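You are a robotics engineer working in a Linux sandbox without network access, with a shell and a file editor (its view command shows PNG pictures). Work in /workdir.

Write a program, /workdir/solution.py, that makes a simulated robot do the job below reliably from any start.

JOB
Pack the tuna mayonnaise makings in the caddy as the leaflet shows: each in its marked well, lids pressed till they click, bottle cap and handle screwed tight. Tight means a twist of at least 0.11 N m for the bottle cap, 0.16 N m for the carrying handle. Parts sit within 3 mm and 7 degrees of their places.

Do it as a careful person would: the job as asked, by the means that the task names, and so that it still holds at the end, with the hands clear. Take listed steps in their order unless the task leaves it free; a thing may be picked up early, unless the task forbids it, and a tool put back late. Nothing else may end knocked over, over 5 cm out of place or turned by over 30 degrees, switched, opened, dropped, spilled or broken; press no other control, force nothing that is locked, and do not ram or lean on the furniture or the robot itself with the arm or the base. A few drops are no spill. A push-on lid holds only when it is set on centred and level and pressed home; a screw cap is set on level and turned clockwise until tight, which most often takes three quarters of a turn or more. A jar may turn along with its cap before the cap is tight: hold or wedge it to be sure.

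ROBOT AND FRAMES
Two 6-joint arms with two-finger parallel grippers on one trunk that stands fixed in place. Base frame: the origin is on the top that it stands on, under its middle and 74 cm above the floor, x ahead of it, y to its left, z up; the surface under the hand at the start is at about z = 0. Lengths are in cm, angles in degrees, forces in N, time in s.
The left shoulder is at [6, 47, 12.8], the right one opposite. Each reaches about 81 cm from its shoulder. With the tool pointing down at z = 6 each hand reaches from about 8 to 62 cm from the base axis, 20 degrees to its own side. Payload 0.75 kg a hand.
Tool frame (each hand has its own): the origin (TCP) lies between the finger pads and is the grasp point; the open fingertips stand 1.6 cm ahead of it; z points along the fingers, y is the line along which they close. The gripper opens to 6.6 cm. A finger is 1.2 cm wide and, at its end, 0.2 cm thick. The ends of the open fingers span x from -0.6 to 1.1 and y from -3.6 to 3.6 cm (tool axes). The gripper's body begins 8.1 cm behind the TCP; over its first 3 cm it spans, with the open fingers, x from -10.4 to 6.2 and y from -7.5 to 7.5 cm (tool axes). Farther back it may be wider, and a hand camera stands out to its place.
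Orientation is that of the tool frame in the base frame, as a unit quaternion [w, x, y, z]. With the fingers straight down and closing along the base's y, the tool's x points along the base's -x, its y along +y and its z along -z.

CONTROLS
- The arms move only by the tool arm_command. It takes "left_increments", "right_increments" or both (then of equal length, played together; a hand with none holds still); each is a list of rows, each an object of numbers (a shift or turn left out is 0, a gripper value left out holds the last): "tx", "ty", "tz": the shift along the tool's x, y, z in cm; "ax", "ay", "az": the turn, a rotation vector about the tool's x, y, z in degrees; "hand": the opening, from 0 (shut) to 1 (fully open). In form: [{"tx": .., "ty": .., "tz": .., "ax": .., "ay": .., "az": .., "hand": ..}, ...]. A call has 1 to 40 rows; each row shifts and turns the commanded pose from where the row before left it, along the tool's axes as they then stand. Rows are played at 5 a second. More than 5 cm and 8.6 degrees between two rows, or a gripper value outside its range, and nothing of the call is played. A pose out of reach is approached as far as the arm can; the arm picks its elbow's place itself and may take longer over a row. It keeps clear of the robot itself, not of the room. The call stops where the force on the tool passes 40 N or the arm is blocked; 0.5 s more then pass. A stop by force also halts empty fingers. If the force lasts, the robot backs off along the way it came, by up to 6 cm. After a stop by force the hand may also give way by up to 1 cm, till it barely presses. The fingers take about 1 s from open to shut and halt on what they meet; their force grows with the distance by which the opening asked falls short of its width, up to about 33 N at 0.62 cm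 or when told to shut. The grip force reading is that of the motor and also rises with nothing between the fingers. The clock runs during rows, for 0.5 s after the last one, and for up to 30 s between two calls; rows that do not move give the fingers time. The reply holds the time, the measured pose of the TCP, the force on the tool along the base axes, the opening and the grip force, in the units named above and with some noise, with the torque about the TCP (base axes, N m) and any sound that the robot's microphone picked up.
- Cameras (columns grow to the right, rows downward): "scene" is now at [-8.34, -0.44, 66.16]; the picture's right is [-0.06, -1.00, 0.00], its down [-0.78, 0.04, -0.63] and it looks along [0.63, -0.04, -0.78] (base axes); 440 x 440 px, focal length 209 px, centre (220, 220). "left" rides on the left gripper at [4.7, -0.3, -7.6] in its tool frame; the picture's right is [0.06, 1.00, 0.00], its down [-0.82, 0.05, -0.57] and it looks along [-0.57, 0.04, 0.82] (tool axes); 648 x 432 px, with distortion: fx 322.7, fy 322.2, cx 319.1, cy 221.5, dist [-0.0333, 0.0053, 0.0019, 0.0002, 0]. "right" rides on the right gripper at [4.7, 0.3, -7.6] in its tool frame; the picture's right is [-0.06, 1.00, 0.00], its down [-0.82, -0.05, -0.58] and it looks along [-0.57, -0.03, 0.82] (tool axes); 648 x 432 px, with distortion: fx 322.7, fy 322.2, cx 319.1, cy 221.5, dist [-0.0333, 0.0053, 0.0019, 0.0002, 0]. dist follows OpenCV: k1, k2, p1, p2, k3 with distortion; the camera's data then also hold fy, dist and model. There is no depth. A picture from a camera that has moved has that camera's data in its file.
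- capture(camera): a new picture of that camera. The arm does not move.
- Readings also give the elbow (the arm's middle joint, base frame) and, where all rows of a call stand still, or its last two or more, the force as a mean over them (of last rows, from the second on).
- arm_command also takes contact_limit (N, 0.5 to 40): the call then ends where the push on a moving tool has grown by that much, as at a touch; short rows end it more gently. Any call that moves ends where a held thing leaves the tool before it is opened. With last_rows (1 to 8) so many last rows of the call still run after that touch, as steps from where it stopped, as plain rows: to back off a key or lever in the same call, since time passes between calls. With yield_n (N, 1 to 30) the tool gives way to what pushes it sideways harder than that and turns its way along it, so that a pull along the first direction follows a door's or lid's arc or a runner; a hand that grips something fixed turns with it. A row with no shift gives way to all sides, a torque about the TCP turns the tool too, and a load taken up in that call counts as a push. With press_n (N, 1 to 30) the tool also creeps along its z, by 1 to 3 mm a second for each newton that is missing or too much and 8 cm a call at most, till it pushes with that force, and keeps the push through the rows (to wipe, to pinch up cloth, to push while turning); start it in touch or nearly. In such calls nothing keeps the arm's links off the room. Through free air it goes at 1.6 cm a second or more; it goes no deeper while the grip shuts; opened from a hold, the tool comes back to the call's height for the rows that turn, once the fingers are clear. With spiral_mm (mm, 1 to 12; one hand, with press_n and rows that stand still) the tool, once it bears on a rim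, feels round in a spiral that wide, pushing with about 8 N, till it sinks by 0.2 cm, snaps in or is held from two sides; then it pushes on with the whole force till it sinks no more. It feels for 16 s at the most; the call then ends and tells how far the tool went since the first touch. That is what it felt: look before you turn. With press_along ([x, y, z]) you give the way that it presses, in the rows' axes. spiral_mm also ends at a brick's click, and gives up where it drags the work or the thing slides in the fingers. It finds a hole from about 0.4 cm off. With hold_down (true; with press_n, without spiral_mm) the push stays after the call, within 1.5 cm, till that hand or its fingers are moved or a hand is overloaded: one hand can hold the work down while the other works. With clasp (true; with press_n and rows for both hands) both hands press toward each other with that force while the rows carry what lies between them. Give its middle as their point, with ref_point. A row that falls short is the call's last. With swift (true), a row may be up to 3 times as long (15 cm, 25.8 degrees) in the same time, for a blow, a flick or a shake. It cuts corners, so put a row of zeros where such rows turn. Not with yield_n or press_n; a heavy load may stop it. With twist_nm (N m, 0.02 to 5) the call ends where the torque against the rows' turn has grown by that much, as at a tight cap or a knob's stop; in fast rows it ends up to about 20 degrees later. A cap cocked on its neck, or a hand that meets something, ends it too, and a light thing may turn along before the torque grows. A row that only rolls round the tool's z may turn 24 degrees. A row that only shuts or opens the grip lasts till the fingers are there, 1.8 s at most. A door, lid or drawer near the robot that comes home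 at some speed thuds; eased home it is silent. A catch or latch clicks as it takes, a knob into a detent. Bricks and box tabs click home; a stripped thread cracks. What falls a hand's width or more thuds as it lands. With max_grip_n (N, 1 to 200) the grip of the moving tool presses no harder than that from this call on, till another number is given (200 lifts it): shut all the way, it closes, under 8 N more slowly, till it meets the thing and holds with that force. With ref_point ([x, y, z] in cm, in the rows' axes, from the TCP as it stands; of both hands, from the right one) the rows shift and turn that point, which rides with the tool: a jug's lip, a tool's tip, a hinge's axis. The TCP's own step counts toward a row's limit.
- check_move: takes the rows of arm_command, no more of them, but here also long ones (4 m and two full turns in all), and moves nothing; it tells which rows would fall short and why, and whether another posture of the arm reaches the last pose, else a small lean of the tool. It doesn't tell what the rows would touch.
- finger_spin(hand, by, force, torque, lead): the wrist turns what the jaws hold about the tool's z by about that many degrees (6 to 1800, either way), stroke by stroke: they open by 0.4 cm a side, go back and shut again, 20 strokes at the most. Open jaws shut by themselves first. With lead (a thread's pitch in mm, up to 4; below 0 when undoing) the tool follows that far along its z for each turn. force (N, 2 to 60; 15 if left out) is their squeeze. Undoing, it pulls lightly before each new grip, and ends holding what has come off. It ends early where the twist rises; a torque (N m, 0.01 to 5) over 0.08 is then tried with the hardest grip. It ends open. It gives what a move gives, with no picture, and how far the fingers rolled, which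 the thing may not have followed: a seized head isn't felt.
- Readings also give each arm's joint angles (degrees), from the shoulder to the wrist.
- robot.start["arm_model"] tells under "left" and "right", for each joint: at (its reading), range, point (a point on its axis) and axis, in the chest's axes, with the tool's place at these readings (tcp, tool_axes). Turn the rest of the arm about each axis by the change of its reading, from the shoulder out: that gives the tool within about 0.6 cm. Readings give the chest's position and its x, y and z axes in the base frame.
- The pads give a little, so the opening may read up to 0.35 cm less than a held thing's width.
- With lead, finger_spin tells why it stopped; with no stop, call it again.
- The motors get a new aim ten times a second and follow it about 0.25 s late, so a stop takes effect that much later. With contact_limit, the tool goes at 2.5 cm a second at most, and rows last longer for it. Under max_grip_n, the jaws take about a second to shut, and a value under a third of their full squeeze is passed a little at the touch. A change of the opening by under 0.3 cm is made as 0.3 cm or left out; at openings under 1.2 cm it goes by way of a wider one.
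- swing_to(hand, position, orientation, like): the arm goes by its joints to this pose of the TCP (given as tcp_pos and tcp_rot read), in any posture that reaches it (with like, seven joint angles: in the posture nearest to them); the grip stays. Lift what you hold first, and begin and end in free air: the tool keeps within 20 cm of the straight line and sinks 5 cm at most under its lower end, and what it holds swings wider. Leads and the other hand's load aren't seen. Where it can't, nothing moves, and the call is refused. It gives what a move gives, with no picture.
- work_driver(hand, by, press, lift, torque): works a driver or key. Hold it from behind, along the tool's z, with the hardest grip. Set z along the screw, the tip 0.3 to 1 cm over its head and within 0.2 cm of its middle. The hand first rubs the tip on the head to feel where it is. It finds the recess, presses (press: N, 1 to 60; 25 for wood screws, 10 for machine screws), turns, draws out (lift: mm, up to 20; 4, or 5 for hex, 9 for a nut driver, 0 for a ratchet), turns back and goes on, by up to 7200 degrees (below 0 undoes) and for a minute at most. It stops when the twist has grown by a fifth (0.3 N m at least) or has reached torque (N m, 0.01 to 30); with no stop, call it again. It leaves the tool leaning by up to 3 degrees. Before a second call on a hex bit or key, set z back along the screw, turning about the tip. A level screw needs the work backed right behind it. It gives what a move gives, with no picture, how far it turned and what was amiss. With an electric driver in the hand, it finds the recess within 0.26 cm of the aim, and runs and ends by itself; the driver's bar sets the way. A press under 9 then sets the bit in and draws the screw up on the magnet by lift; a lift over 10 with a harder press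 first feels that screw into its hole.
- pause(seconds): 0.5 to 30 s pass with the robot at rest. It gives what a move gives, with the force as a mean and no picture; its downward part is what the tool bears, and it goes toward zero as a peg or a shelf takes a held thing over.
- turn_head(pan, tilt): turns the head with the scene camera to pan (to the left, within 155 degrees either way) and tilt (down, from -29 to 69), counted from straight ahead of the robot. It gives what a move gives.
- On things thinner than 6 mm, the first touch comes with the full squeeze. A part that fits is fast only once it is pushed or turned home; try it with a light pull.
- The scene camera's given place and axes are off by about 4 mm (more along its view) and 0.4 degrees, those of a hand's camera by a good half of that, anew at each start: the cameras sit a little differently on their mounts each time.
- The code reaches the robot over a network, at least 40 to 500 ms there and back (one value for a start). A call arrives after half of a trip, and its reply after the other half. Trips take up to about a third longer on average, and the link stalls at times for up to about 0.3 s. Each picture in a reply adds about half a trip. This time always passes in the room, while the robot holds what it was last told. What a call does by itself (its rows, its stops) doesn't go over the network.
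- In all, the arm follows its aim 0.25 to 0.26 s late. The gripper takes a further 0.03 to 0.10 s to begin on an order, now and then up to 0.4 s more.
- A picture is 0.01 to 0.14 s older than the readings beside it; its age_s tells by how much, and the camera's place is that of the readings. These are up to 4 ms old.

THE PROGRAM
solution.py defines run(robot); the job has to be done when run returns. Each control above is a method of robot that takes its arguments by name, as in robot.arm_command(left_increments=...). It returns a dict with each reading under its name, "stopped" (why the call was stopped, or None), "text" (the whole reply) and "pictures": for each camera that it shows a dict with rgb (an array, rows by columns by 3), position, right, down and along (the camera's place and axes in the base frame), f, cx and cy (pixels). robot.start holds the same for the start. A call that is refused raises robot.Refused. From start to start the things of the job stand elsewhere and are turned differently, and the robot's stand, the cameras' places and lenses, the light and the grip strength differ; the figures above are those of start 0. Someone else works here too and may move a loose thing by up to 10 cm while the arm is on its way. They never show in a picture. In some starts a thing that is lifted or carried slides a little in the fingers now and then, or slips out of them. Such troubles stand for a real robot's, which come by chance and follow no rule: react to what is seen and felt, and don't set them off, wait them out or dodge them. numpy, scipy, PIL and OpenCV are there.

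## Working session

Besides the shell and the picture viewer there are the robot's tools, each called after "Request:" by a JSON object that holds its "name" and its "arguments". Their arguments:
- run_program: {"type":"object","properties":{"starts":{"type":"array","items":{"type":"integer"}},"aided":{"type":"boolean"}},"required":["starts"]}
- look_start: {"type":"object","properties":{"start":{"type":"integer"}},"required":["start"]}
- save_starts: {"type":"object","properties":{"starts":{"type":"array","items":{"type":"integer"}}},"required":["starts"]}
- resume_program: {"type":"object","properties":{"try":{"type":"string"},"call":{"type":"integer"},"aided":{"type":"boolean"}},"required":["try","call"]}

Start 0 reads:
time_s: 0.0
left_tcp_pos: [34.22, 8.6, 22.94]
left_tcp_rot: [-0.007, 0.003, 1.0, 0.01]
left_force: [-0.2, 0.0, 0.4]
left_moment: [0.02, -0.02, 0.01]
left_gripper_width: 6.6
left_grip_force: 0.0
left_joint angles: [53.7, 26.6, 0.0, 52.0, 0.0, 102.9, 53.4]
left_elbow: [17.1, 31.9, 37.0]
right_tcp_pos: [35.93, -21.22, 23.11]
right_tcp_rot: [-0.009, -0.003, 1.0, -0.007]
right_force: [0.7, 0.4, -0.1]
right_moment: [-0.01, 0.02, -0.01]
right_gripper_width: 6.6
right_grip_force: 0.0
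right_joint angles: [40.7, 7.8, 0.0, 79.6, 0.1, 93.9, 40.3]
right_elbow: [13.59, -40.5, 41.7]
chest position: [-0.01, -0.0, 12.8]
chest axes: [[1.0, 0.0, 0.0], [0.0, 1.0, 0.0], [0.0, 0.0, 1.0]]
head pan, tilt: [-3.3, 51.2]
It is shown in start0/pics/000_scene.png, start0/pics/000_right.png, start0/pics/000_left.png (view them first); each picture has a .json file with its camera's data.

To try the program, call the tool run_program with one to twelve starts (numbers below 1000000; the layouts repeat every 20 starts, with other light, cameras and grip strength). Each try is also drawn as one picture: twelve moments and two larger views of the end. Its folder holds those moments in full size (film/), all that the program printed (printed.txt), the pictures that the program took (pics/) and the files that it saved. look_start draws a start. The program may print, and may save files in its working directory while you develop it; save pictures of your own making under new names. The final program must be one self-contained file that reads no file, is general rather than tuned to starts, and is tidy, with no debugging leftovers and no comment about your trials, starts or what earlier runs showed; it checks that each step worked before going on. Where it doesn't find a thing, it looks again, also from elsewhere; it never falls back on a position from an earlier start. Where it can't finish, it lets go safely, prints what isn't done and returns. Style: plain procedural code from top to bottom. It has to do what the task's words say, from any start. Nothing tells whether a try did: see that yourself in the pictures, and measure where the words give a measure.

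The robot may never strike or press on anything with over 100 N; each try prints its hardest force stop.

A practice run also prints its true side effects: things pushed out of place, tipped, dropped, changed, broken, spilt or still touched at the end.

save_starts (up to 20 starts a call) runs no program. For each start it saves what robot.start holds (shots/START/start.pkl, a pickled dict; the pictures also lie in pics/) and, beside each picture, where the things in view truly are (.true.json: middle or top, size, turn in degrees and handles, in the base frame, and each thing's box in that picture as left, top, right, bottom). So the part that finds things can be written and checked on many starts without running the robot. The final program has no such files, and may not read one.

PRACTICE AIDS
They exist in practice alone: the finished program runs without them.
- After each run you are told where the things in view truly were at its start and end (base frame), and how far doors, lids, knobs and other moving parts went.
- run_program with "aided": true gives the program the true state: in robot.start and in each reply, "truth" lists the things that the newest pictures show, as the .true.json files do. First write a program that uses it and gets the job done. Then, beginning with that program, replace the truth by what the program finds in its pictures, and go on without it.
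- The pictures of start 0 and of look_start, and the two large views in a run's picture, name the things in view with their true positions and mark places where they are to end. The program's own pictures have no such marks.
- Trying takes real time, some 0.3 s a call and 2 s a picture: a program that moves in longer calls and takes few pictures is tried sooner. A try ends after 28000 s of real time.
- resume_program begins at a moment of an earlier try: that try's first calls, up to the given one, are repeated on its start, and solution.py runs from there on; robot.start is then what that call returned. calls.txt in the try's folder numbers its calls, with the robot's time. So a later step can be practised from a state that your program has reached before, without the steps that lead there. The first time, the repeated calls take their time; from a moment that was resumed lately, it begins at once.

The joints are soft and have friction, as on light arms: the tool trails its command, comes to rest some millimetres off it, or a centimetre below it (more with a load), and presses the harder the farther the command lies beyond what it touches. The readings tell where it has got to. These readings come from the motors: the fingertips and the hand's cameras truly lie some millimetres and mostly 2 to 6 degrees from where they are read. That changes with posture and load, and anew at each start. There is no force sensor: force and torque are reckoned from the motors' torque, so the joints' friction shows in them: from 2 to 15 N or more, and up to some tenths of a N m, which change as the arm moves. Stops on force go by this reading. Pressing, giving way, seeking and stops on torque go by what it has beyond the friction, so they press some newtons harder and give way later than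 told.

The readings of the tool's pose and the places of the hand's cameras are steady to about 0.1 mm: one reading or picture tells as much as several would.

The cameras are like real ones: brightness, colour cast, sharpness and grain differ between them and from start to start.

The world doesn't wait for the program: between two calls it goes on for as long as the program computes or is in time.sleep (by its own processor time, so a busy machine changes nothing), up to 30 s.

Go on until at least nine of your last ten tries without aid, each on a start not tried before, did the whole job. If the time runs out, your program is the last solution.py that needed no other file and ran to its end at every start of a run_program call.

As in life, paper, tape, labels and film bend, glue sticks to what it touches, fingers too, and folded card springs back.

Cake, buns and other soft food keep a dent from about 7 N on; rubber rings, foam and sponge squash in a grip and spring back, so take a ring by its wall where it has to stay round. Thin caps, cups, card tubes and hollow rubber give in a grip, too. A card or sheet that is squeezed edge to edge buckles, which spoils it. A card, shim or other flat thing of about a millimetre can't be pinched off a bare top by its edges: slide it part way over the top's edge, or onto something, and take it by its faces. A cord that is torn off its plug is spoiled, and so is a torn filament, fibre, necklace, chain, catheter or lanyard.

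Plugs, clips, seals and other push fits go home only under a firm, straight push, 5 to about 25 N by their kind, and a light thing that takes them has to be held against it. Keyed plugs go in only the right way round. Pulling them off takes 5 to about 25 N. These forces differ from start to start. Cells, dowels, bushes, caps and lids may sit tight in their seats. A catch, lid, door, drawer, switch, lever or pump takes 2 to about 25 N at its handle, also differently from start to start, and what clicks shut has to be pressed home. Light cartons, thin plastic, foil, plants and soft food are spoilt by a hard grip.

```bash
cd /workdir && ls -laR . | head -50 && cat start0/pics/*.json; nproc; free -g; python3 -c "import cv2, scipy, numpy; print(cv2.__version__, scipy.__version__, numpy.__version__)"; pip list 2>/dev/null
```

```text
.:
total 16
drwxr-xr-x  4 agent agent 4096 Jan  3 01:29 .
drwxr-xr-x 22 root  root  4096 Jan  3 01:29 ..
drwxr-xr-x  2 agent agent 4096 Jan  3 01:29 pics
drwxr-xr-x  3 agent agent 4096 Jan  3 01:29 start0

./pics:
total 8
drwxr-xr-x 2 agent agent 4096 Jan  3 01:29 .
drwxr-xr-x 4 agent agent 4096 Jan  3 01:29 ..

./start0:
total 12
drwxr-xr-x 3 agent agent 4096 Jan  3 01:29 .
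drwxr-xr-x 4 agent agent 4096 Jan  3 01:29 ..
drwxr-xr-x 2 agent agent 4096 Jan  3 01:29 pics

./start0/pics:
total 1144
drwxr-xr-x 2 agent agent   4096 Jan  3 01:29 .
drwxr-xr-x 3 agent agent   4096 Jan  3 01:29 ..
-rw-r--r-- 1 agent agent    272 Jan  1  1970 000_left.json
-rw-r--r-- 1 agent agent 394562 Jan  1  1970 000_left.png
-rw-r--r-- 1 agent agent    276 Jan  1  1970 000_right.json
-rw-r--r-- 1 agent agent 451845 Jan  1  1970 000_right.png
-rw-r--r-- 1 agent agent    196 Jan  1  1970 000_scene.json
-rw-r--r-- 1 agent agent 295069 Jan  1  1970 000_scene.png
{"position": [29.73, 8.16, 30.62], "right": [-0.0552, 0.9983, 0.0203], "down": [0.8255, 0.0342, 0.5635], "along": [0.5617, 0.0478, -0.8259], "f": 322.7, "cx": 319.1, "cy": 221.5, "fy": 322.2, "dist": [-0.0333, 0.0053, 0.0019, 0.0002, 0], "model": "radial", "age_s": 0.024}{"position": [31.22, -20.84, 30.71], "right": [0.0531, 0.9985, -0.0149], "down": [0.8266, -0.0356, 0.5616], "along": [0.5602, -0.0422, -0.8273], "f": 322.7, "cx": 319.1, "cy": 221.5, "fy": 322.2, "dist": [-0.0333, 0.0053, 0.0019, 0.0002, 0], "model": "radial", "age_s": 0.043}{"position": [-8.34, -0.44, 66.16], "right": [-0.0574, -0.9984, 0.0], "down": [-0.7781, 0.0447, -0.6265], "along": [0.6255, -0.0359, -0.7794], "f": 209.1, "cx": 220.0, "cy": 220.0, "age_s": 0.043}2
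               total        used        free      shared  buff/cache   available
Mem:               3           0           3           0           0           3
Swap:              0           0           0
4.12.0 1.16.1 2.3.5
```

View /workdir/start0/pics/000_scene.png

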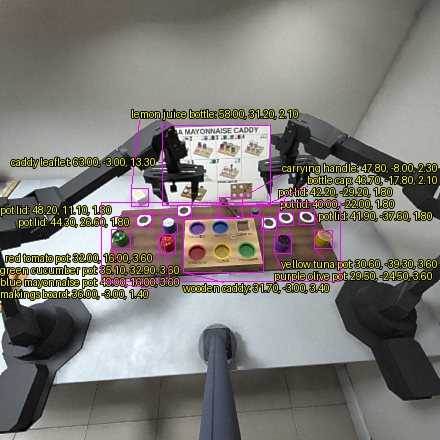

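View /workdir/start0/pics/000_right.png

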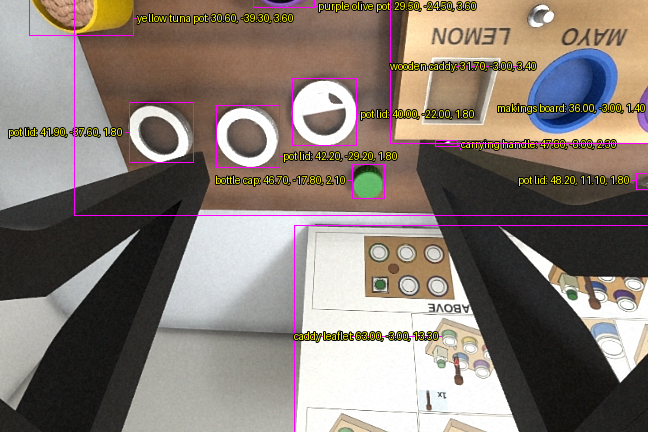

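View /workdir/start0/pics/000_left.png

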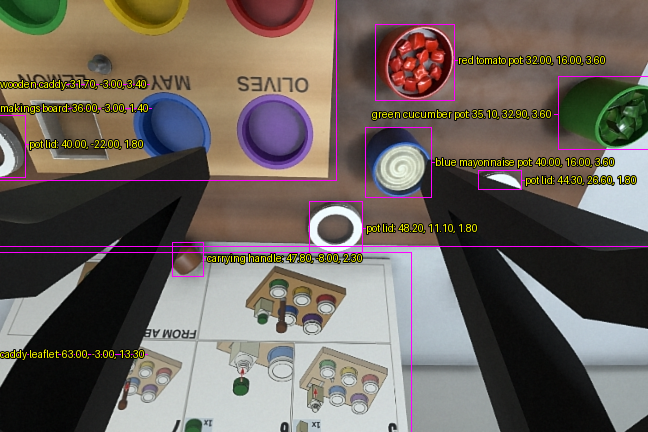

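Request:
{"name": "save_starts", "arguments": {"starts": [0,1,2,3,4,5,6,7,8,9,10,11,12,13,14,15,16,17,18,19]}}

```text
shots/0: start.pkl, pics/000_scene.true.json, pics/000_right.true.json, pics/000_left.true.json
shots/1: start.pkl, pics/000_scene.true.json, pics/000_right.true.json, pics/000_left.true.json
shots/2: start.pkl, pics/000_scene.true.json, pics/000_right.true.json, pics/000_left.true.json
shots/3: start.pkl, pics/000_scene.true.json, pics/000_right.true.json, pics/000_left.true.json
shots/4: start.pkl, pics/000_scene.true.json, pics/000_right.true.json, pics/000_left.true.json
shots/5: start.pkl, pics/000_scene.true.json, pics/000_right.true.json, pics/000_left.true.json
shots/6: start.pkl, pics/000_scene.true.json, pics/000_right.true.json, pics/000_left.true.json
shots/7: start.pkl, pics/000_scene.true.json, pics/000_right.true.json, pics/000_left.true.json
shots/8: start.pkl, pics/000_scene.true.json, pics/000_right.true.json, pics/000_left.true.json
shots/9: start.pkl, pics/000_scene.true.json, pics/000_right.true.json, pics/000_left.true.json
shots/10: start.pkl, pics/000_scene.true.json, pics/000_right.true.json, pics/000_left.true.json
shots/11: start.pkl, pics/000_scene.true.json, pics/000_right.true.json, pics/000_left.true.json
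shots/12: start.pkl, pics/000_scene.true.json, pics/000_right.true.json, pics/000_left.true.json
shots/13: start.pkl, pics/000_scene.true.json, pics/000_right.true.json, pics/000_left.true.json
shots/14: start.pkl, pics/000_scene.true.json, pics/000_right.true.json, pics/000_left.true.json
shots/15: start.pkl, pics/000_scene.true.json, pics/000_right.true.json, pics/000_left.true.json
shots/16: start.pkl, pics/000_scene.true.json, pics/000_right.true.json, pics/000_left.true.json
shots/17: start.pkl, pics/000_scene.true.json, pics/000_right.true.json, pics/000_left.true.json
shots/18: start.pkl, pics/000_scene.true.json, pics/000_right.true.json, pics/000_left.true.json
shots/19: start.pkl, pics/000_scene.true.json, pics/000_right.true.json, pics/000_left.true.json
```

Request:
{"name": "look_start", "arguments": {"start": 1}}

```text
time_s: 0.0
left_tcp_pos: [33.0, 12.67, 22.99]
left_tcp_rot: [-0.007, 0.002, 1.0, 0.01]
left_force: [0.5, 0.7, -0.7]
left_moment: [0.03, 0.02, 0.0]
left_gripper_width: 6.61
left_grip_force: 0.1
left_joint angles: [51.8, 16.7, 0.0, 67.3, 0.0, 97.3, 51.6]
left_elbow: [14.8, 35.79, 39.81]
right_tcp_pos: [34.64, -23.36, 25.85]
right_tcp_rot: [-0.008, -0.003, 1.0, -0.007]
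right_force: [-1.0, 1.3, 0.1]
right_moment: [0.02, -0.02, 0.01]
right_gripper_width: 6.61
right_grip_force: 0.0
right_joint angles: [39.6, 3.5, 0.0, 79.9, 0.0, 97.9, 39.2]
right_elbow: [11.99, -42.1, 42.41]
chest position: [0.02, -0.0, 12.78]
chest axes: [[1.0, 0.0004, 0.0], [-0.0004, 1.0, 0.0], [0.0, 0.0, 1.0]]
head pan, tilt: [-1.4, 60.3]
pictures: runs/002_start1/pics/000_scene.png, runs/002_start1/pics/000_right.png, runs/002_start1/pics/000_left.png
```

```bash
cd /workdir && ls shots/0 shots/0/pics runs/002_start1/* && cat shots/0/pics/000_scene.true.json && python3 -c "
import pickle
d=pickle.load(open('shots/0/start.pkl','rb'))
for k,v in d.items():
    if k=='pictures':
        for c,p in v.items(): print(c,{a:(b if a!='rgb' else b.shape) for a,b in p.items()})
    else: print(k,repr(v))
"
```

```text
runs/002_start1/pics:
000_left.json
000_left.png
000_right.json
000_right.png
000_scene.json
000_scene.png

shots/0:
pics
start.pkl

shots/0/pics:
000_left.json
000_left.png
000_left.true.json
000_right.json
000_right.png
000_right.true.json
000_scene.json
000_scene.png
000_scene.true.json
{"time_s": 0.0, "things": [{"name": "red tomato pot", "centre": [32.0, 16.0, 3.6], "size": [4.8, 4.8, 4.8], "yaw": -90.0, "tilt": 0, "foot_top_z": [1.2, 6.0], "box": [159, 234, 175, 253]}, {"name": "yellow tuna pot", "centre": [30.6, -39.3, 3.6], "size": [4.8, 4.8, 4.8], "yaw": -165.0, "tilt": 0, "foot_top_z": [1.2, 6.0], "box": [314, 230, 332, 248]}, {"name": "green cucumber pot", "centre": [35.1, 32.9, 3.6], "size": [4.8, 4.8, 4.8], "yaw": 34.0, "tilt": 0, "foot_top_z": [1.2, 6.0], "box": [111, 229, 130, 248]}, {"name": "purple olive pot", "centre": [29.5, -24.5, 3.6], "size": [4.8, 4.8, 4.8], "yaw": 103.0, "tilt": 0, "foot_top_z": [1.2, 6.0], "box": [274, 234, 291, 253]}, {"name":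 "blue mayonnaise pot", "centre": [40.0, 16.0, 3.6], "size": [4.8, 4.8, 4.8], "yaw": -90.0, "tilt": 0, "foot_top_z": [1.2, 6.0], "box": [162, 217, 177, 234]}, {"name": "lemon juice bottle", "centre": [58.0, 31.2, 2.1], "size": [4.2, 4.2, 8.5], "yaw": -55.0, "tilt": 90, "foot_top_z": [0.0, 4.2], "box": [131, 188, 148, 206]}, {"name": "pot lid", "centre": [40.0, -22.0, 1.8], "size": [5.6, 5.6, 1.2], "yaw": -90.0, "tilt": 0, "foot_top_z": [1.2, 2.4], "box": [261, 217, 276, 230]}, {"name": "pot lid", "centre": [41.9, -37.6, 1.8], "size": [5.6, 5.6, 1.2], "yaw": 66.0, "tilt": 0, "foot_top_z": [1.2, 2.4], "box": [299, 211, 314, 224]}, {"name": "pot lid", "centre": [44.3, 26.6, 1.8], "size": [5.6, 5.6, 1.2], "yaw": 176.0, "tilt": 0, "foot_top_z": [1.2, 2.4], "box": [136, 214, 152, 227]}, {"name": "pot lid", "centre": [48.2, 11.1, 1.8], "size": [5.6, 5.6, 1.2], "yaw": -132.0, "tilt": 0, "foot_top_z": [1.2, 2.4], "box": [177, 205, 191, 218]}, {"name": "pot lid", "centre": [42.2, -29.2, 1.8], "size": [5.6, 5.6, 1.2], "yaw": -180.0, "tilt": 0, "foot_top_z": [1.2, 2.4], "box": [278, 212, 293, 225]}, {"name": "bottle cap", "centre": [46.7, -17.8, 2.1], "size": [3.0, 3.0, 1.7], "yaw": 120.0, "tilt": 0, "foot_top_z": [1.2, 2.9], "box": [251, 207, 259, 215]}, {"name": "carrying handle", "centre": [47.8, -8.0, 2.3], "size": [3.2, 3.2, 13.0], "yaw": -60.0, "tilt": 88, "foot_top_z": [-0.1, 4.6], "box": [219, 197, 242, 218]}, {"name": "wooden caddy", "centre": [31.7, -3.0, 3.4], "size": [26.0, 19.5, 4.4], "yaw": -90.0, "tilt": 0, "foot_top_z": [1.2, 5.6], "box": [183, 217, 263, 272]}, {"name": "makings board", "centre": [36.0, -3.0, 1.4], "size": [80.0, 30.0, 2.8], "yaw": -90.0, "tilt": 0, "foot_top_z": [0.0, 2.8], "box": [101, 202, 340, 281]}, {"name": "caddy leaflet", "centre": [63.0, -3.0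, 13.3], "size": [42.0, 19.3, 26.5], "yaw": -90.0, "tilt": 0, "foot_top_z": [0.0, 26.5], "box": [162, 125, 270, 205]}]}stopped None
text 'time_s: 0.0\nleft_tcp_pos: [34.22, 8.6, 22.94]\nleft_tcp_rot: [-0.007, 0.003, 1.0, 0.01]\nleft_force: [-0.2, 0.0, 0.4]\nleft_moment: [0.02, -0.02, 0.01]\nleft_gripper_width: 6.6\nleft_grip_force: 0.0\nleft_joint angles: [53.7, 26.6, 0.0, 52.0, 0.0, 102.9, 53.4]\nleft_elbow: [17.1, 31.9, 37.0]\nright_tcp_pos: [35.93, -21.22, 23.11]\nright_tcp_rot: [-0.009, -0.003, 1.0, -0.007]\nright_force: [0.7, 0.4, -0.1]\nright_moment: [-0.01, 0.02, -0.01]\nright_gripper_width: 6.6\nright_grip_force: 0.0\nright_joint angles: [40.7, 7.8, 0.0, 79.6, 0.1, 93.9, 40.3]\nright_elbow: [13.59, -40.5, 41.7]\nchest position: [-0.01, -0.0, 12.8]\nchest axes: [[1.0, 0.0, 0.0], [0.0, 1.0, 0.0], [0.0, 0.0, 1.0]]\nhead pan, tilt: [-3.3, 51.2]'
time_s 0.0
left_tcp_pos [34.22, 8.6, 22.94]
left_tcp_rot [-0.007, 0.003, 1.0, 0.01]
left_force [-0.2, 0.0, 0.4]
left_moment [0.02, -0.02, 0.01]
left_gripper_width 6.6
left_grip_force 0.0
left_joint angles [53.7, 26.6, 0.0, 52.0, 0.0, 102.9, 53.4]
left_elbow [17.1, 31.9, 37.0]
right_tcp_pos [35.93, -21.22, 23.11]
right_tcp_rot [-0.009, -0.003, 1.0, -0.007]
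right_force [0.7, 0.4, -0.1]
right_moment [-0.01, 0.02, -0.01]
right_gripper_width 6.6
right_grip_force 0.0
right_joint angles [40.7, 7.8, 0.0, 79.6, 0.1, 93.9, 40.3]
right_elbow [13.59, -40.5, 41.7]
chest position [-0.01, -0.0, 12.8]
chest axes [[1.0, 0.0, 0.0], [0.0, 1.0, 0.0], [0.0, 0.0, 1.0]]
head pan, tilt [-3.3, 51.2]
scene {'position': array([-8.34, -0.44, 66.16]), 'right': array([-0.0574, -0.9984,  0.    ]), 'down': array([-0.7781,  0.0447, -0.6265]), 'along': array([ 0.6255, -0.0359, -0.7794]), 'f': 209.1, 'cx': 220.0, 'cy': 220.0, 'age_s': 0.043, 'rgb': (440, 440, 3)}
right {'position': array([ 31.22, -20.84,  30.71]), 'right': array([ 0.0531,  0.9985, -0.0149]), 'down': array([ 0.8266, -0.0356,  0.5616]), 'along': array([ 0.5602, -0.0422, -0.8273]), 'f': 322.7, 'cx': 319.1, 'cy': 221.5, 'fy': 322.2, 'dist': array([-0.0333,  0.0053,  0.0019,  0.0002,  0.    ]), 'model': 'radial', 'age_s': 0.043, 'rgb': (432, 648, 3)}
left {'position': array([29.73,  8.16, 30.62]), 'right': array([-0.0552,  0.9983,  0.0203]), 'down': array([0.8255, 0.0342, 0.5635]), 'along': array([ 0.5617,  0.0478, -0.8259]), 'f': 322.7, 'cx': 319.1, 'cy': 221.5, 'fy': 322.2, 'dist': array([-0.0333,  0.0053,  0.0019,  0.0002,  0.    ]), 'model': 'radial', 'age_s': 0.024, 'rgb': (432, 648, 3)}
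arm_model {'left': {'at': [53.68, 26.57, 0.0, 52.0, 0.04, 102.86, 53.35], 'range': [[-175.0, 175.0], [-104.0, 70.0], [0.0, 0.0], [2.0, 178.0], [-175.0, 175.0], [-105.0, 126.0], [-175.0, 175.0]], 'point': [[6.0, 47.0, -4.8], [6.0, 47.0, 0.0], [6.0, 47.0, 0.0], [17.1, 31.9, 24.17], [28.71, 16.1, 28.14], [34.52, 8.21, 30.12], [34.36, 8.41, 19.65]], 'axis': [[0.0, 0.0, -1.0], [0.8057, 0.5923, 0.0], [0.0, 0.0, 0.0], [0.8057, 0.5923, 0.0], [-0.5806, 0.7897, -0.1982], [0.8058, 0.5922, -0.0006], [0.0153, -0.0198, 0.9997]], 'slides': [False, False, False, False, False, False, False], 'tcp': [34.22, 8.6, 10.15], 'tool_axes': [[-0.9999, 0.0049, 0.0146], [0.0051, 0.9998, 0.0197], [-0.0145, 0.0198, -0.9997]]}, 'right': {'at': [40.72, 7.8, 0.0, 79.59, 0.08, 93.86, 40.33], 'range': [[-175.0, 175.0], [-104.0, 70.0], [0.0, 0.0], [2.0, 178.0], [-175.0, 175.0], [-105.0, 126.0], [-175.0, 175.0]], 'point': [[6.0, -47.0, -4.8], [6.0, -47.0, 0.0], [6.0, -47.0, 0.0], [13.56, -40.5, 28.92], [28.7, -27.46, 29.83], [36.27, -20.95, 30.28], [36.09, -21.08, 19.81]], 'axis': [[0.0, 0.0, 1.0], [-0.6523, 0.7579, 0.0], [0.0, 0.0, 0.0], [-0.6523, 0.7579, 0.0], [0.7571, 0.6517, 0.0455], [-0.6524, 0.7579, 0.0013], [-0.0174, -0.0133, -0.9998]], 'slides': [False, False, False, False, False, False, False], 'tcp': [35.93, -21.21, 10.31], 'tool_axes': [[-0.9998, -0.0059, 0.0167], [-0.0061, 0.9999, -0.0132], [-0.0166, -0.0133, -0.9998]]}}
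```

View /workdir/runs/002_start1/pics/000_scene.png

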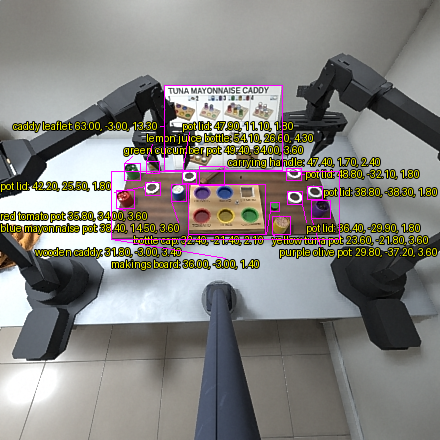

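```bash
cd /workdir && python3 -c "
import json,pickle
for s in range(20):
    T={}
    for c in ['scene','left','right']:
        for t in json.load(open(f'shots/{s}/pics/000_{c}.true.json'))['things']:
            T[(t['name'],tuple(t['centre']))]=t
    d=pickle.load(open(f'shots/{s}/start.pkl','rb'))
    print('---',s,d['head pan, tilt'],d['pictures']['scene']['position'],d['pictures']['scene']['f'],d['left_tcp_pos'],d['right_tcp_pos'])
    print('; '.join(f\"{t['name'].split()[-2][:4] if t['name'].endswith('pot') else t['name'].split()[-1]} {t['centre']} y{t['yaw']:.0f}\"+(f' T{t[\"tilt\"]}' if t['tilt'] else '') for t in T.values()))
"

```

```text
--- 0 [-3.3, 51.2] [-8.34 -0.44 66.16] 209.1 [34.22, 8.6, 22.94] [35.93, -21.22, 23.11]
toma [32.0, 16.0, 3.6] y-90; tuna [30.6, -39.3, 3.6] y-165; cucu [35.1, 32.9, 3.6] y34; oliv [29.5, -24.5, 3.6] y103; mayo [40.0, 16.0, 3.6] y-90; bottle [58.0, 31.2, 2.1] y-55 T90; lid [40.0, -22.0, 1.8] y-90; lid [41.9, -37.6, 1.8] y66; lid [44.3, 26.6, 1.8] y176; lid [48.2, 11.1, 1.8] y-132; lid [42.2, -29.2, 1.8] y-180; cap [46.7, -17.8, 2.1] y120; handle [47.8, -8.0, 2.3] y-60 T88; caddy [31.7, -3.0, 3.4] y-90; board [36.0, -3.0, 1.4] y-90; leaflet [63.0, -3.0, 13.3] y-90
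--- 1 [-1.4, 60.3] [-9.31 -0.17 65.02] 203.7 [33.0, 12.67, 22.99] [34.64, -23.36, 25.85]
toma [35.8, 34.0, 3.6] y33; tuna [23.6, -21.8, 3.6] y-69; cucu [49.4, 34.0, 3.6] y-107; oliv [29.8, -37.2, 3.6] y-177; mayo [38.4, 14.5, 3.6] y-161; bottle [54.1, 26.6, 4.3] y103; lid [48.8, -32.1, 1.8] y156; lid [38.8, -38.3, 1.8] y8; lid [42.2, 25.5, 1.8] y-153; lid [47.9, 11.1, 1.8] y8; lid [36.4, -29.9, 1.8] y-93; cap [32.4, -21.4, 2.1] y-26; handle [47.4, 1.7, 2.4] y-106 T86; caddy [31.8, -3.0, 3.4] y-90; board [36.0, -3.0, 1.4] y-90; leaflet [63.0, -3.0, 13.3] y-90
--- 2 [-1.6, 59.1] [-9.17 -0.19 65.16] 188.8 [34.9, 5.07, 22.94] [29.98, -18.64, 25.23]
toma [32.4, 14.6, 3.6] y8; tuna [45.4, -25.6, 3.6] y-40; cucu [38.7, 33.4, 3.6] y-77; oliv [48.3, -38.3, 3.6] y129; mayo [46.9, 13.0, 3.6] y162; bottle [46.3, 28.5, 5.5] y168; lid [22.5, -33.9, 1.8] y-95; lid [34.6, -30.6, 1.8] y-161; lid [34.4, 22.7, 1.8] y-179; lid [46.7, 1.5, 1.8] y127; lid [22.1, -20.9, 1.8] y115; cap [30.8, -38.3, 2.1] y-138; handle [47.8, 20.3, 2.4] y-92 T85; caddy [31.8, -3.0, 3.4] y-90; board [36.0, -3.0, 1.4] y-90; leaflet [63.0, -3.0, 13.3] y-90
--- 3 [-4.6, 43.0] [-7.65 -0.68 67.32] 191.1 [34.47, 7.14, 22.97] [28.33, -21.26, 28.93]
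toma [32.0, 16.0, 3.6] y-90; tuna [28.0, -21.3, 3.6] y0; cucu [37.5, 33.7, 3.6] y63; oliv [32.5, -39.5, 3.6] y-148; mayo [48.9, 31.2, 3.6] y-92; bottle [46.7, 3.6, 5.5] y-61; lid [40.0, -22.0, 1.8] y-90; lid [42.3, -37.4, 1.8] y-113; lid [34.9, 23.7, 1.8] y159; lid [53.3, 23.0, 1.2] y99 T14; lid [33.7, -30.8, 1.8] y1; handle [46.0, -8.8, 2.5] y9 T86; caddy [31.8, -3.0, 3.4] y-90; board [36.0, -3.0, 1.4] y-90; leaflet [62.6, -5.8, 13.3] y-91
--- 4 [1.5, 61.6] [-9.46  0.17 64.87] 175.5 [34.34, 8.03, 22.89] [30.59, -17.6, 23.1]
toma [28.2, 17.8, 3.6] y96; tuna [26.2, -23.8, 3.6] y162; cucu [31.7, 31.4, 3.6] y141; oliv [26.6, -33.7, 3.6] y-5; mayo [35.5, 18.0, 3.6] y-170; bottle [46.9, 28.9, 5.5] y71; lid [39.9, -39.9, 1.8] y122; lid [49.5, -34.7, 1.8] y-110; lid [40.0, 25.0, 1.8] y-90; lid [56.0, 24.6, 0.6] y104; lid [48.7, -20.6, 1.8] y-77; cap [37.8, -24.3, 2.1] y-174; handle [46.4, -0.4, 2.5] y112 T86; caddy [31.8, -3.0, 3.4] y-90; board [36.0, -3.0, 1.4] y-90; leaflet [63.0, -3.0, 13.3] y-90
--- 5 [-6.0, 49.5] [-8.22 -0.82 66.38] 226.1 [33.92, 9.58, 22.99] [33.7, -24.66, 23.15]
toma [29.7, 17.1, 3.6] y-33; tuna [22.8, -25.5, 3.6] y25; cucu [31.3, 29.9, 3.6] y-15; oliv [27.7, -33.5, 3.6] y47; mayo [46.8, -10.2, 3.6] y121; bottle [47.5, 20.0, 5.5] y-90; lid [50.5, -33.8, 1.8] y-174; lid [40.0, -27.0, 1.8] y114; lid [40.0, 20.0, 1.8] y-90; lid [55.2, 20.2, 0.6] y-42; lid [30.6, -44.4, 1.8] y-52; cap [49.5, -20.2, 2.1] y-41; handle [46.5, 4.5, 2.5] y-78 T86; caddy [31.7, -8.0, 3.4] y-90; board [36.0, -8.0, 1.4] y-90; leaflet [63.0, -8.0, 13.3] y-90
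--- 6 [-2.6, 50.7] [-8.3  -0.35 66.22] 205.7 [33.91, 9.83, 23.0] [33.37, -25.16, 25.25]
toma [31.6, 18.2, 3.6] y84; tuna [24.5, -31.3, 3.6] y-71; cucu [45.2, 34.2, 3.6] y-39; oliv [36.8, -39.9, 3.6] y-44; mayo [33.1, 30.8, 3.6] y-84; bottle [49.1, 2.2, 5.5] y-88; lid [48.6, -39.3, 1.8] y131; lid [28.0, -22.6, 1.8] y120; lid [40.0, 25.0, 1.8] y-90; lid [55.9, 27.5, 0.6] y-32; lid [45.4, -30.1, 1.8] y-63; cap [35.8, -29.2, 2.1] y169; handle [45.3, -7.9, 2.5] y-110 T86; caddy [31.7, -3.0, 3.4] y-90; board [36.0, -3.0, 1.4] y-90; leaflet [63.0, -3.0, 13.3] y-90
--- 7 [-3.0, 45.7] [-7.64 -0.44 66.7 ] 203.4 [35.04, 4.06, 22.9] [37.14, -38.41, 30.45]
toma [32.0, 16.0, 3.6] y-90; tuna [26.0, -22.0, 3.6] y18; cucu [28.3, 24.1, 3.6] y87; oliv [42.6, -38.7, 3.6] y95; mayo [37.2, 25.5, 3.6] y-86; bottle [54.7, 26.6, 4.3] y123; lid [23.5, -31.7, 1.8] y100; lid [51.3, -33.2, 1.7] y-157 T25; lid [45.2, 27.7, 1.8] y-133; lid [47.7, -3.0, 1.8] y-114; lid [36.6, -26.4, 1.8] y-116; cap [30.0, -32.1, 2.1] y3; handle [47.1, -11.8, 2.5] y50 T86; caddy [31.7, -3.0, 3.4] y-90; board [36.0, -3.0, 1.4] y-90; leaflet [63.2, -3.6, 13.3] y-90
--- 8 [-0.9, 50.1] [-8.23 -0.13 66.31] 182.6 [33.03, 12.26, 23.0] [30.93, -16.97, 23.07]
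toma [32.1, 31.4, 3.6] y-178; tuna [28.8, -24.5, 3.6] y-123; cucu [29.6, 15.4, 3.6] y-44; oliv [23.7, -33.4, 3.6] y130; mayo [48.0, 26.7, 3.6] y127; bottle [39.6, 27.0, 5.5] y-59; lid [40.0, -22.0, 1.8] y-90; lid [38.9, -34.0, 1.8] y29; lid [47.1, 8.3, 1.8] y16; lid [44.3, 18.9, 1.8] y173; lid [47.8, -22.0, 1.8] y-90; handle [48.4, -6.2, 2.4] y22 T85; caddy [31.7, -3.0, 3.4] y-90; board [36.0, -3.0, 1.4] y-90; leaflet [63.0, -3.0, 13.3] y-90
--- 9 [-2.1, 64.7] [-9.85 -0.22 64.52] 178.8 [27.41, 9.15, 28.17] [35.56, -21.87, 23.09]
toma [49.8, 33.2, 3.6] y71; tuna [35.0, -33.1, 3.6] y-78; cucu [37.4, 34.1, 3.6] y130; oliv [22.2, -28.1, 3.6] y-46; mayo [33.9, 14.5, 3.6] y-105; bottle [47.6, 17.7, 5.5] y31; lid [45.3, -32.7, 1.8] y174; lid [25.0, -37.7, 1.8] y170; lid [47.6, -0.2, 1.8] y164; lid [48.6, 10.5, 1.8] y-178; lid [47.8, -22.0, 1.8] y-90; cap [47.4, -39.2, 2.1] y-3; handle [48.6, -9.3, 2.4] y-76 T85; caddy [31.7, -3.0, 3.4] y-90; board [36.0, -3.0, 1.4] y-90; leaflet [63.0, -3.0, 13.3] y-90
--- 10 [-4.9, 51.4] [-8.38 -0.66 66.13] 213.7 [34.45, 7.37, 22.95] [31.34, -16.08, 23.09]
toma [30.0, 15.8, 3.6] y93; tuna [47.4, -16.3, 3.6] y179; cucu [32.0, 25.0, 3.6] y-90; oliv [50.2, -37.2, 3.6] y73; mayo [41.4, 18.0, 3.6] y20; bottle [54.0, 28.5, 4.3] y64; lid [24.9, -21.6, 1.8] y-165; lid [23.7, -36.0, 1.8] y163; lid [45.8, 31.7, 1.8] y-115; lid [47.3, 7.3, 1.8] y-153; lid [37.2, -40.2, 1.8] y144; cap [39.6, -30.6, 2.1] y59; handle [48.2, 15.3, 2.5] y115 T86; caddy [31.8, -3.0, 3.4] y-90; board [36.0, -3.0, 1.4] y-90; leaflet [63.0, -3.0, 13.3] y-90
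--- 11 [-3.4, 59.4] [-9.21 -0.41 65.12] 184.8 [34.27, 8.17, 22.92] [35.89, -21.26, 23.08]
toma [32.0, 16.0, 3.6] y-90; tuna [26.8, -20.0, 3.6] y-81; cucu [34.3, 34.0, 3.6] y-21; oliv [33.1, -29.8, 3.6] y34; mayo [55.0, 25.9, 2.4] y110; bottle [48.0, 28.5, 5.5] y82; lid [43.7, -23.8, 1.8] y-157; lid [36.8, -38.1, 1.8] y88; lid [33.3, 23.3, 1.8] y-177; lid [45.8, 14.2, 1.8] y-93; lid [24.2, -37.3, 1.8] y107; cap [43.0, -41.0, 2.1] y93; handle [46.0, 2.6, 2.5] y-87 T86; caddy [31.7, -3.0, 3.4] y-90; board [36.0, -3.0, 1.4] y-90; leaflet [63.0, -3.0, 13.3] y-90
--- 12 [-5.6, 45.4] [-7.85 -0.8  66.96] 189.0 [34.06, 9.13, 22.94] [32.6, -26.11, 23.13]
toma [32.0, 16.0, 3.6] y-90; tuna [40.2, -22.3, 3.6] y23; cucu [32.7, 29.1, 3.6] y-176; oliv [29.3, -27.3, 3.6] y-58; mayo [40.0, 16.0, 3.6] y-90; bottle [44.4, 32.2, 5.5] y131; lid [51.4, -34.2, 1.7] y-4 T25; lid [28.0, -35.8, 1.8] y96; lid [52.5, 31.5, 1.4] y99 T17; lid [48.2, 3.6, 1.8] y66; lid [48.3, -19.5, 1.8] y-175; cap [42.7, -40.8, 2.1] y162; handle [47.7, -5.0, 2.4] y-116 T85; caddy [31.7, -3.0, 3.4] y-90; board [36.0, -3.0, 1.4] y-90; leaflet [63.0, -3.0, 13.3] y-90
--- 13 [-6.8, 60.1] [-9.33 -0.8  65.03] 172.7 [33.96, 9.77, 26.01] [30.53, -17.54, 23.06]
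toma [28.8, 15.5, 3.6] y72; tuna [22.8, -32.5, 3.6] y-70; cucu [48.2, 34.1, 3.6] y-37; oliv [22.5, -24.3, 3.6] y32; mayo [45.6, 4.5, 3.6] y6; bottle [39.5, 20.4, 5.5] y-110; lid [33.9, -23.5, 1.8] y-165; lid [48.6, -35.8, 1.8] y-109; lid [55.6, 25.9, 0.6] y100; lid [46.8, 24.8, 1.8] y89; lid [47.7, -19.3, 1.8] y105; cap [33.1, -37.8, 2.1] y-53; handle [47.8, -6.9, 2.5] y-63 T86; caddy [31.7, -3.0, 3.4] y-90; board [36.0, -3.0, 1.4] y-90; leaflet [63.0, -3.0, 13.3] y-90
--- 14 [-0.3, 54.5] [-8.670e+00 -5.000e-02  6.572e+01] 211.4 [27.7, 8.17, 28.08] [27.82, -21.92, 30.66]
toma [28.7, 20.8, 3.6] y151; tuna [23.0, -27.6, 3.6] y14; cucu [33.8, 32.5, 3.6] y27; oliv [44.4, -39.9, 3.6] y-105; mayo [40.3, 17.5, 3.6] y138; bottle [57.7, 28.2, 2.1] y94 T90; lid [50.8, -30.1, 1.8] y-20; lid [31.5, -20.8, 1.8] y-19; lid [40.0, 25.0, 1.8] y-90; lid [46.1, -5.2, 1.8] y170; lid [47.8, -22.0, 1.8] y-90; cap [35.6, -35.4, 2.1] y120; handle [48.8, 7.1, 2.5] y18 T86; caddy [31.8, -3.0, 3.4] y-90; board [36.0, -3.0, 1.4] y-90; leaflet [63.0, -3.0, 13.3] y-90
--- 15 [-3.9, 53.9] [-8.62 -0.5  65.8 ] 198.8 [31.69, 15.7, 25.3] [26.92, -10.2, 27.34]
toma [37.0, 34.9, 3.6] y6; tuna [24.0, -30.4, 3.6] y-172; cucu [31.8, 18.4, 3.6] y-73; oliv [26.7, -21.4, 3.6] y-132; mayo [47.3, 2.2, 3.6] y74; bottle [50.1, 31.8, 5.5] y-139; lid [35.5, -21.2, 1.8] y124; lid [30.0, -40.7, 1.8] y-63; lid [40.0, 25.0, 1.8] y-90; lid [43.8, 15.1, 1.8] y159; lid [48.1, -24.6, 1.8] y56; cap [31.9, -31.8, 2.1] y95; handle [47.2, -10.0, 7.7] y-90; caddy [31.8, -3.0, 3.4] y-90; board [36.0, -3.0, 1.4] y-90; leaflet [63.0, -3.0, 13.3] y-90
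--- 16 [-2.9, 44.6] [-7.76 -0.42 67.07] 164.9 [26.82, 10.72, 28.25] [29.36, -19.78, 27.99]
toma [29.5, 16.9, 3.6] y-145; tuna [29.4, -22.9, 3.6] y64; cucu [31.6, 30.4, 3.6] y129; oliv [39.8, -30.3, 3.6] y-1; mayo [47.8, 2.5, 3.6] y166; bottle [53.9, 26.6, 4.3] y-176; lid [47.4, -39.4, 1.8] y-94; lid [47.3, -30.0, 1.8] y-8; lid [41.7, 24.7, 1.8] y-109; lid [41.7, 14.8, 1.8] y-179; lid [38.9, -39.2, 1.8] y-47; cap [46.8, -17.1, 2.1] y10; handle [50.1, 12.2, 2.3] y-27 T88; caddy [31.8, -3.0, 3.4] y-90; board [36.0, -3.0, 1.4] y-90; leaflet [63.0, -3.0, 13.3] y-90
--- 17 [-8.4, 55.4] [-8.83 -1.05 65.61] 195.2 [33.87, 9.87, 22.97] [32.27, -14.22, 26.67]
toma [46.1, 28.3, 3.6] y-121; tuna [25.3, -38.1, 3.6] y-161; cucu [28.2, 10.1, 3.6] y85; oliv [22.5, -26.0, 3.6] y60; mayo [47.2, 17.6, 3.6] y-94; bottle [47.8, -6.4, 5.5] y-100; lid [40.0, -27.0, 1.8] y-90; lid [40.8, -39.2, 1.8] y93; lid [37.1, 21.8, 1.8] y100; lid [47.8, 8.5, 1.8] y-91; lid [47.8, -27.0, 1.8] y-90; cap [30.8, -25.1, 2.1] y57; handle [38.8, 12.1, 2.5] y-11 T86; caddy [31.7, -8.0, 3.4] y-90; board [36.0, -8.0, 1.4] y-90; leaflet [63.0, -8.0, 13.3] y-90
--- 18 [-3.8, 50.0] [-8.24 -0.52 66.32] 217.0 [34.06, 9.08, 22.96] [33.5, -24.91, 23.21]
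toma [29.0, 14.7, 3.6] y-145; tuna [22.8, -29.4, 3.6] y-48; cucu [32.5, 22.7, 3.6] y-69; oliv [24.3, -21.3, 3.6] y-41; mayo [40.3, 17.5, 3.6] y71; bottle [37.6, 31.3, 5.5] y-89; lid [47.9, -38.5, 1.8] y-60; lid [48.0, -13.3, 1.8] y170; lid [45.5, 27.7, 1.8] y22; lid [46.0, 7.0, 1.8] y86; lid [35.3, -36.9, 1.8] y159; cap [43.2, -30.9, 2.1] y172; handle [46.4, -1.0, 2.5] y-119 T86; caddy [31.7, -3.0, 3.4] y-90; board [36.0, -3.0, 1.4] y-90; leaflet [63.0, -3.0, 13.3] y-90
--- 19 [-10.7, 55.4] [-8.88 -1.35 65.61] 224.4 [35.03, 3.98, 22.9] [28.84, -20.45, 31.58]
toma [44.7, 28.6, 3.6] y-32; tuna [22.0, -27.0, 3.6] y124; cucu [29.4, 26.4, 3.6] y67; oliv [26.6, -43.3, 3.6] y157; mayo [45.9, 10.5, 3.6] y-71; bottle [55.2, 25.9, 4.3] y94; lid [40.9, -34.2, 1.8] y94; lid [48.8, -43.6, 1.8] y97; lid [46.9, 18.0, 1.8] y-88; lid [48.1, 0.7, 1.8] y66; lid [36.2, -43.3, 1.8] y78; cap [29.3, -34.0, 2.1] y-163; handle [48.2, -9.8, 2.4] y-42 T85; caddy [31.7, -8.0, 3.4] y-90; board [36.0, -8.0, 1.4] y-90; leaflet [63.3, -9.5, 13.3] y-90
```

```bash
cd /workdir && mkdir -p v && python3 -c "
import pickle,cv2,numpy as np
ims=[]
for s in range(20):
    d=pickle.load(open(f'shots/{s}/start.pkl','rb'))
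    im=d['pictures']['scene']['rgb'][:,:,::-1]
    im=cv2.resize(im[70:320,70:370],None,fx=1.6,fy=1.6,interpolation=cv2.INTER_CUBIC)
    cv2.putText(im,str(s),(5,20),0,0.7,(0,255,255),2)
    ims.append(im)
cv2.imwrite('v/a.png',np.vstack([np.hstack(ims[i:i+4]) for i in range(0,12,4)]))
"

```

```text
(no output)
```

View /workdir/v/a.png

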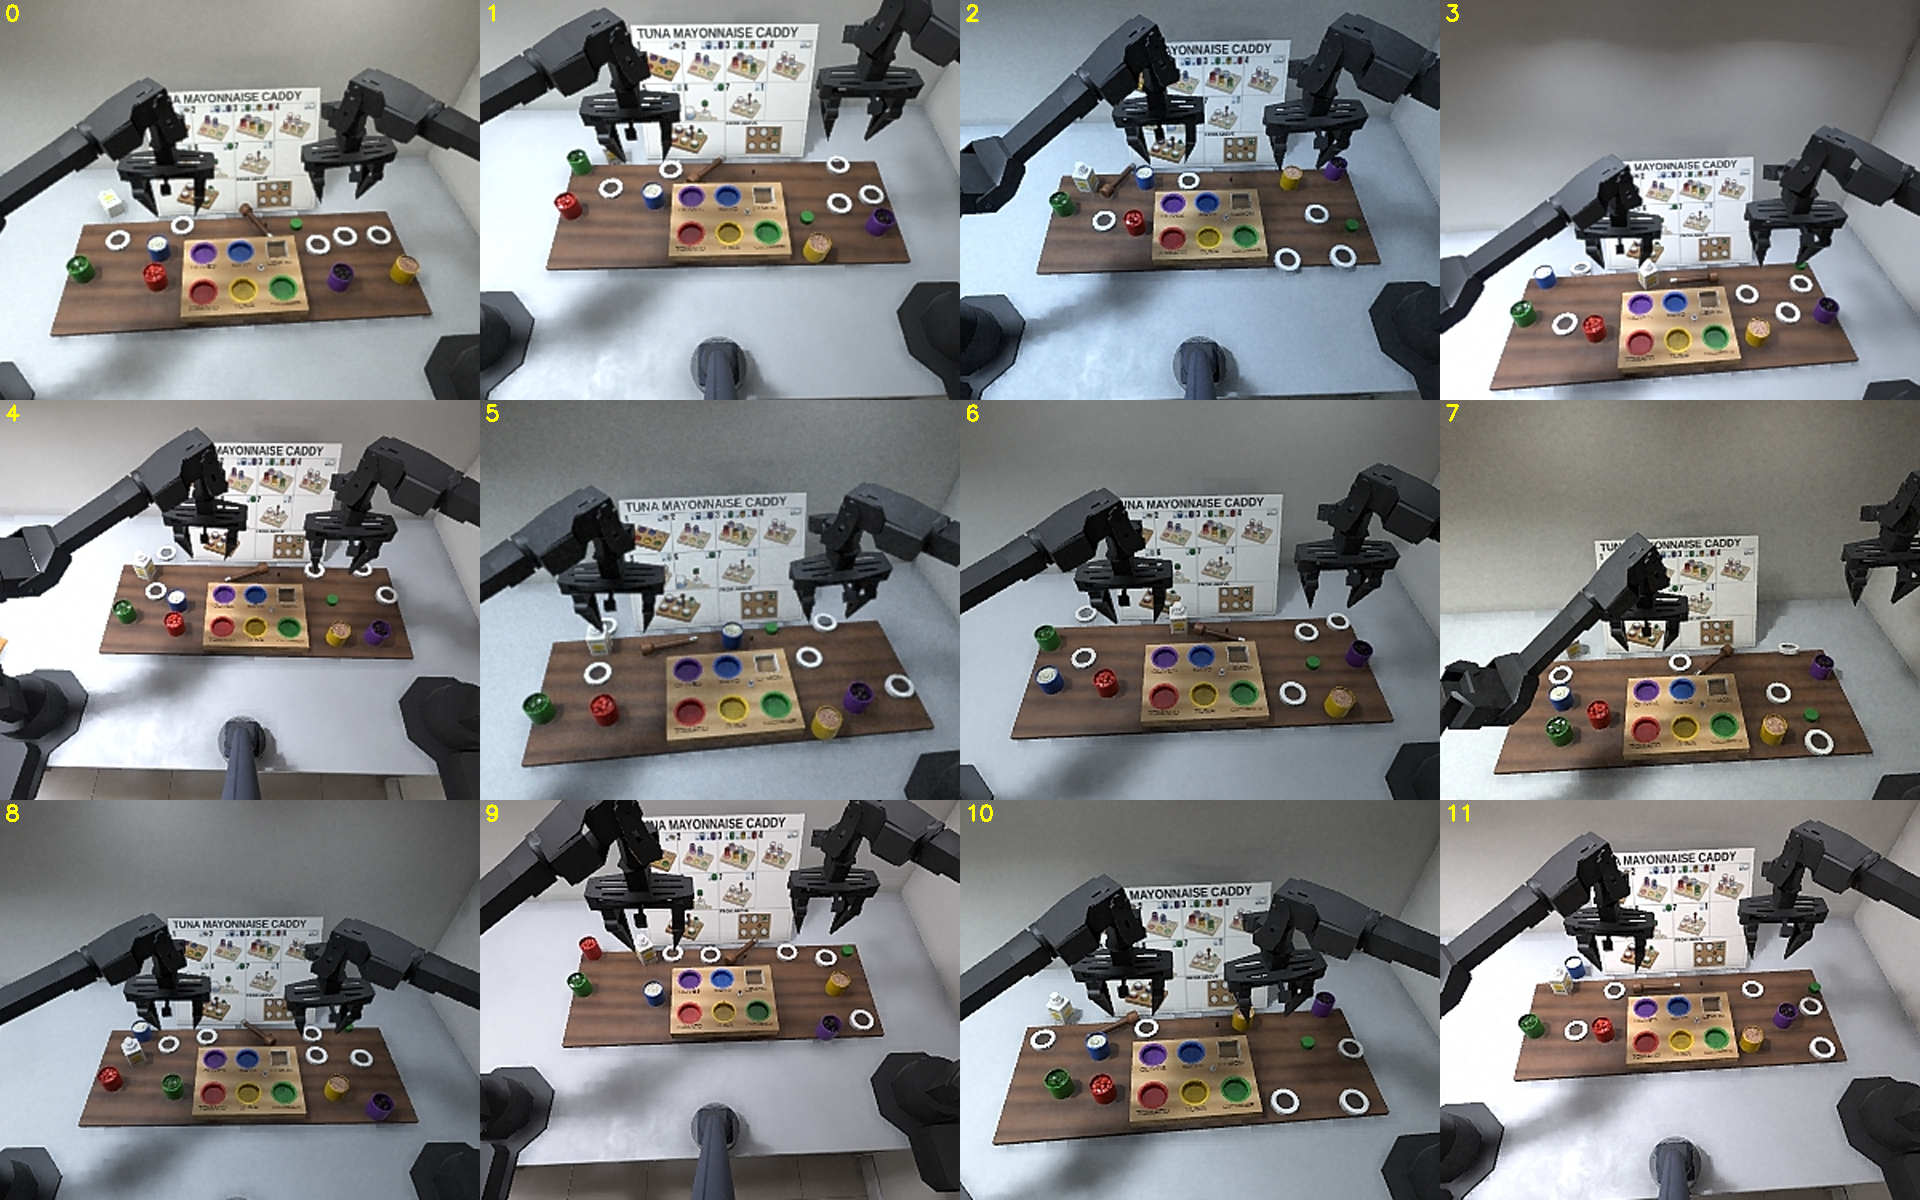

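```bash
cd /workdir && cat > solution.py <<'EOF'
import numpy as np, pickle
from scipy.spatial.transform import Rotation as Rot

def pose(r, h):
    q = r[h+'_tcp_rot']
    return np.array(r[h+'_tcp_pos'], float), Rot.from_quat([q[1], q[2], q[3], q[0]])

DOWN = Rot.from_matrix(np.diag([-1., 1, -1]))
def rows_to(p0, R0, p1, R1, step=3.0, astep=8.0, hand=None):
    rv = (R0.inv()*R1).as_rotvec(degrees=True)
    n = int(max(1, np.ceil(np.linalg.norm(p1-p0)/step), np.ceil(np.linalg.norm(rv)/astep)))
    rows = []; R = R0
    for i in range(n):
        t = R.inv().apply((p1-p0)/n)
        row = dict(tx=t[0], ty=t[1], tz=t[2], ax=rv[0]/n, ay=rv[1]/n, az=rv[2]/n)
        if hand is not None: row['hand'] = hand
        rows.append({k: float(v) for k, v in row.items()})
        R = R*Rot.from_rotvec(rv/n, degrees=True)
    return rows

def run(robot):
    r = robot.start
    def go(h, p, R, **k):
        nonlocal r
        p0, R0 = pose(r, h)
        r = robot.arm_command(**{h+'_increments': rows_to(p0, R0, np.array(p, float), R, **k)})
        p1, R1 = pose(r, h)
        print('GO', h, p, '->', p1, np.round((R1*R.inv()).as_rotvec(degrees=True), 2), r['time_s'], r['stopped'], list(r['pictures']), r[h+'_force'])
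    go('left', [30, 30, 25], DOWN)
    print(r['text']); print([k for k in r]); print(r.get('truth'))
    go('right', [48, -3, 24], Rot.from_euler('y', -25, degrees=True)*DOWN)
    go('right', [54, 6, 24], Rot.from_euler('y', -25, degrees=True)*DOWN)
    go('right', [54, -12, 24], Rot.from_euler('y', -25, degrees=True)*DOWN)
    go('right', [54, -12, 32], Rot.from_euler('y', -25, degrees=True)*DOWN)
    go('right', [54, 6, 32], Rot.from_euler('y', -25, degrees=True)*DOWN)
    go('right', [32, -3, 16], DOWN)
    for i in range(3):
        r = robot.arm_command(right_increments=[{'tx': 0.0}])
        print(r['right_tcp_pos'], r['right_tcp_rot'], r['time_s'])
    for i in range(6):
        r = robot.arm_command(right_increments=[{'tx': 0.2}])
        print(r['right_tcp_pos'], r['right_tcp_rot'], r['time_s'], r['right_force'])
    for i in range(6):
        r = robot.arm_command(right_increments=[{'tx': -0.2}])
        print(r['right_tcp_pos'], r['right_tcp_rot'], r['time_s'], r['right_force'])
    for i in range(6):
        r = robot.arm_command(right_increments=[{'tz': -0.2}])
        print(r['right_tcp_pos'], r['right_tcp_rot'], r['time_s'], r['right_force'])
    c = robot.capture(camera='right'); print(c['text'], list(c))
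    c = robot.check_move(right_increments=[{'tx': -60.0}]); print(c)
    c = robot.pause(seconds=0.5); print(c['text'])
    c = robot.finger_spin(hand='right', by=200, force=10, lead=2); print(c['text'])
    print(dir(robot))
EOF
```

```text
(no output)
```

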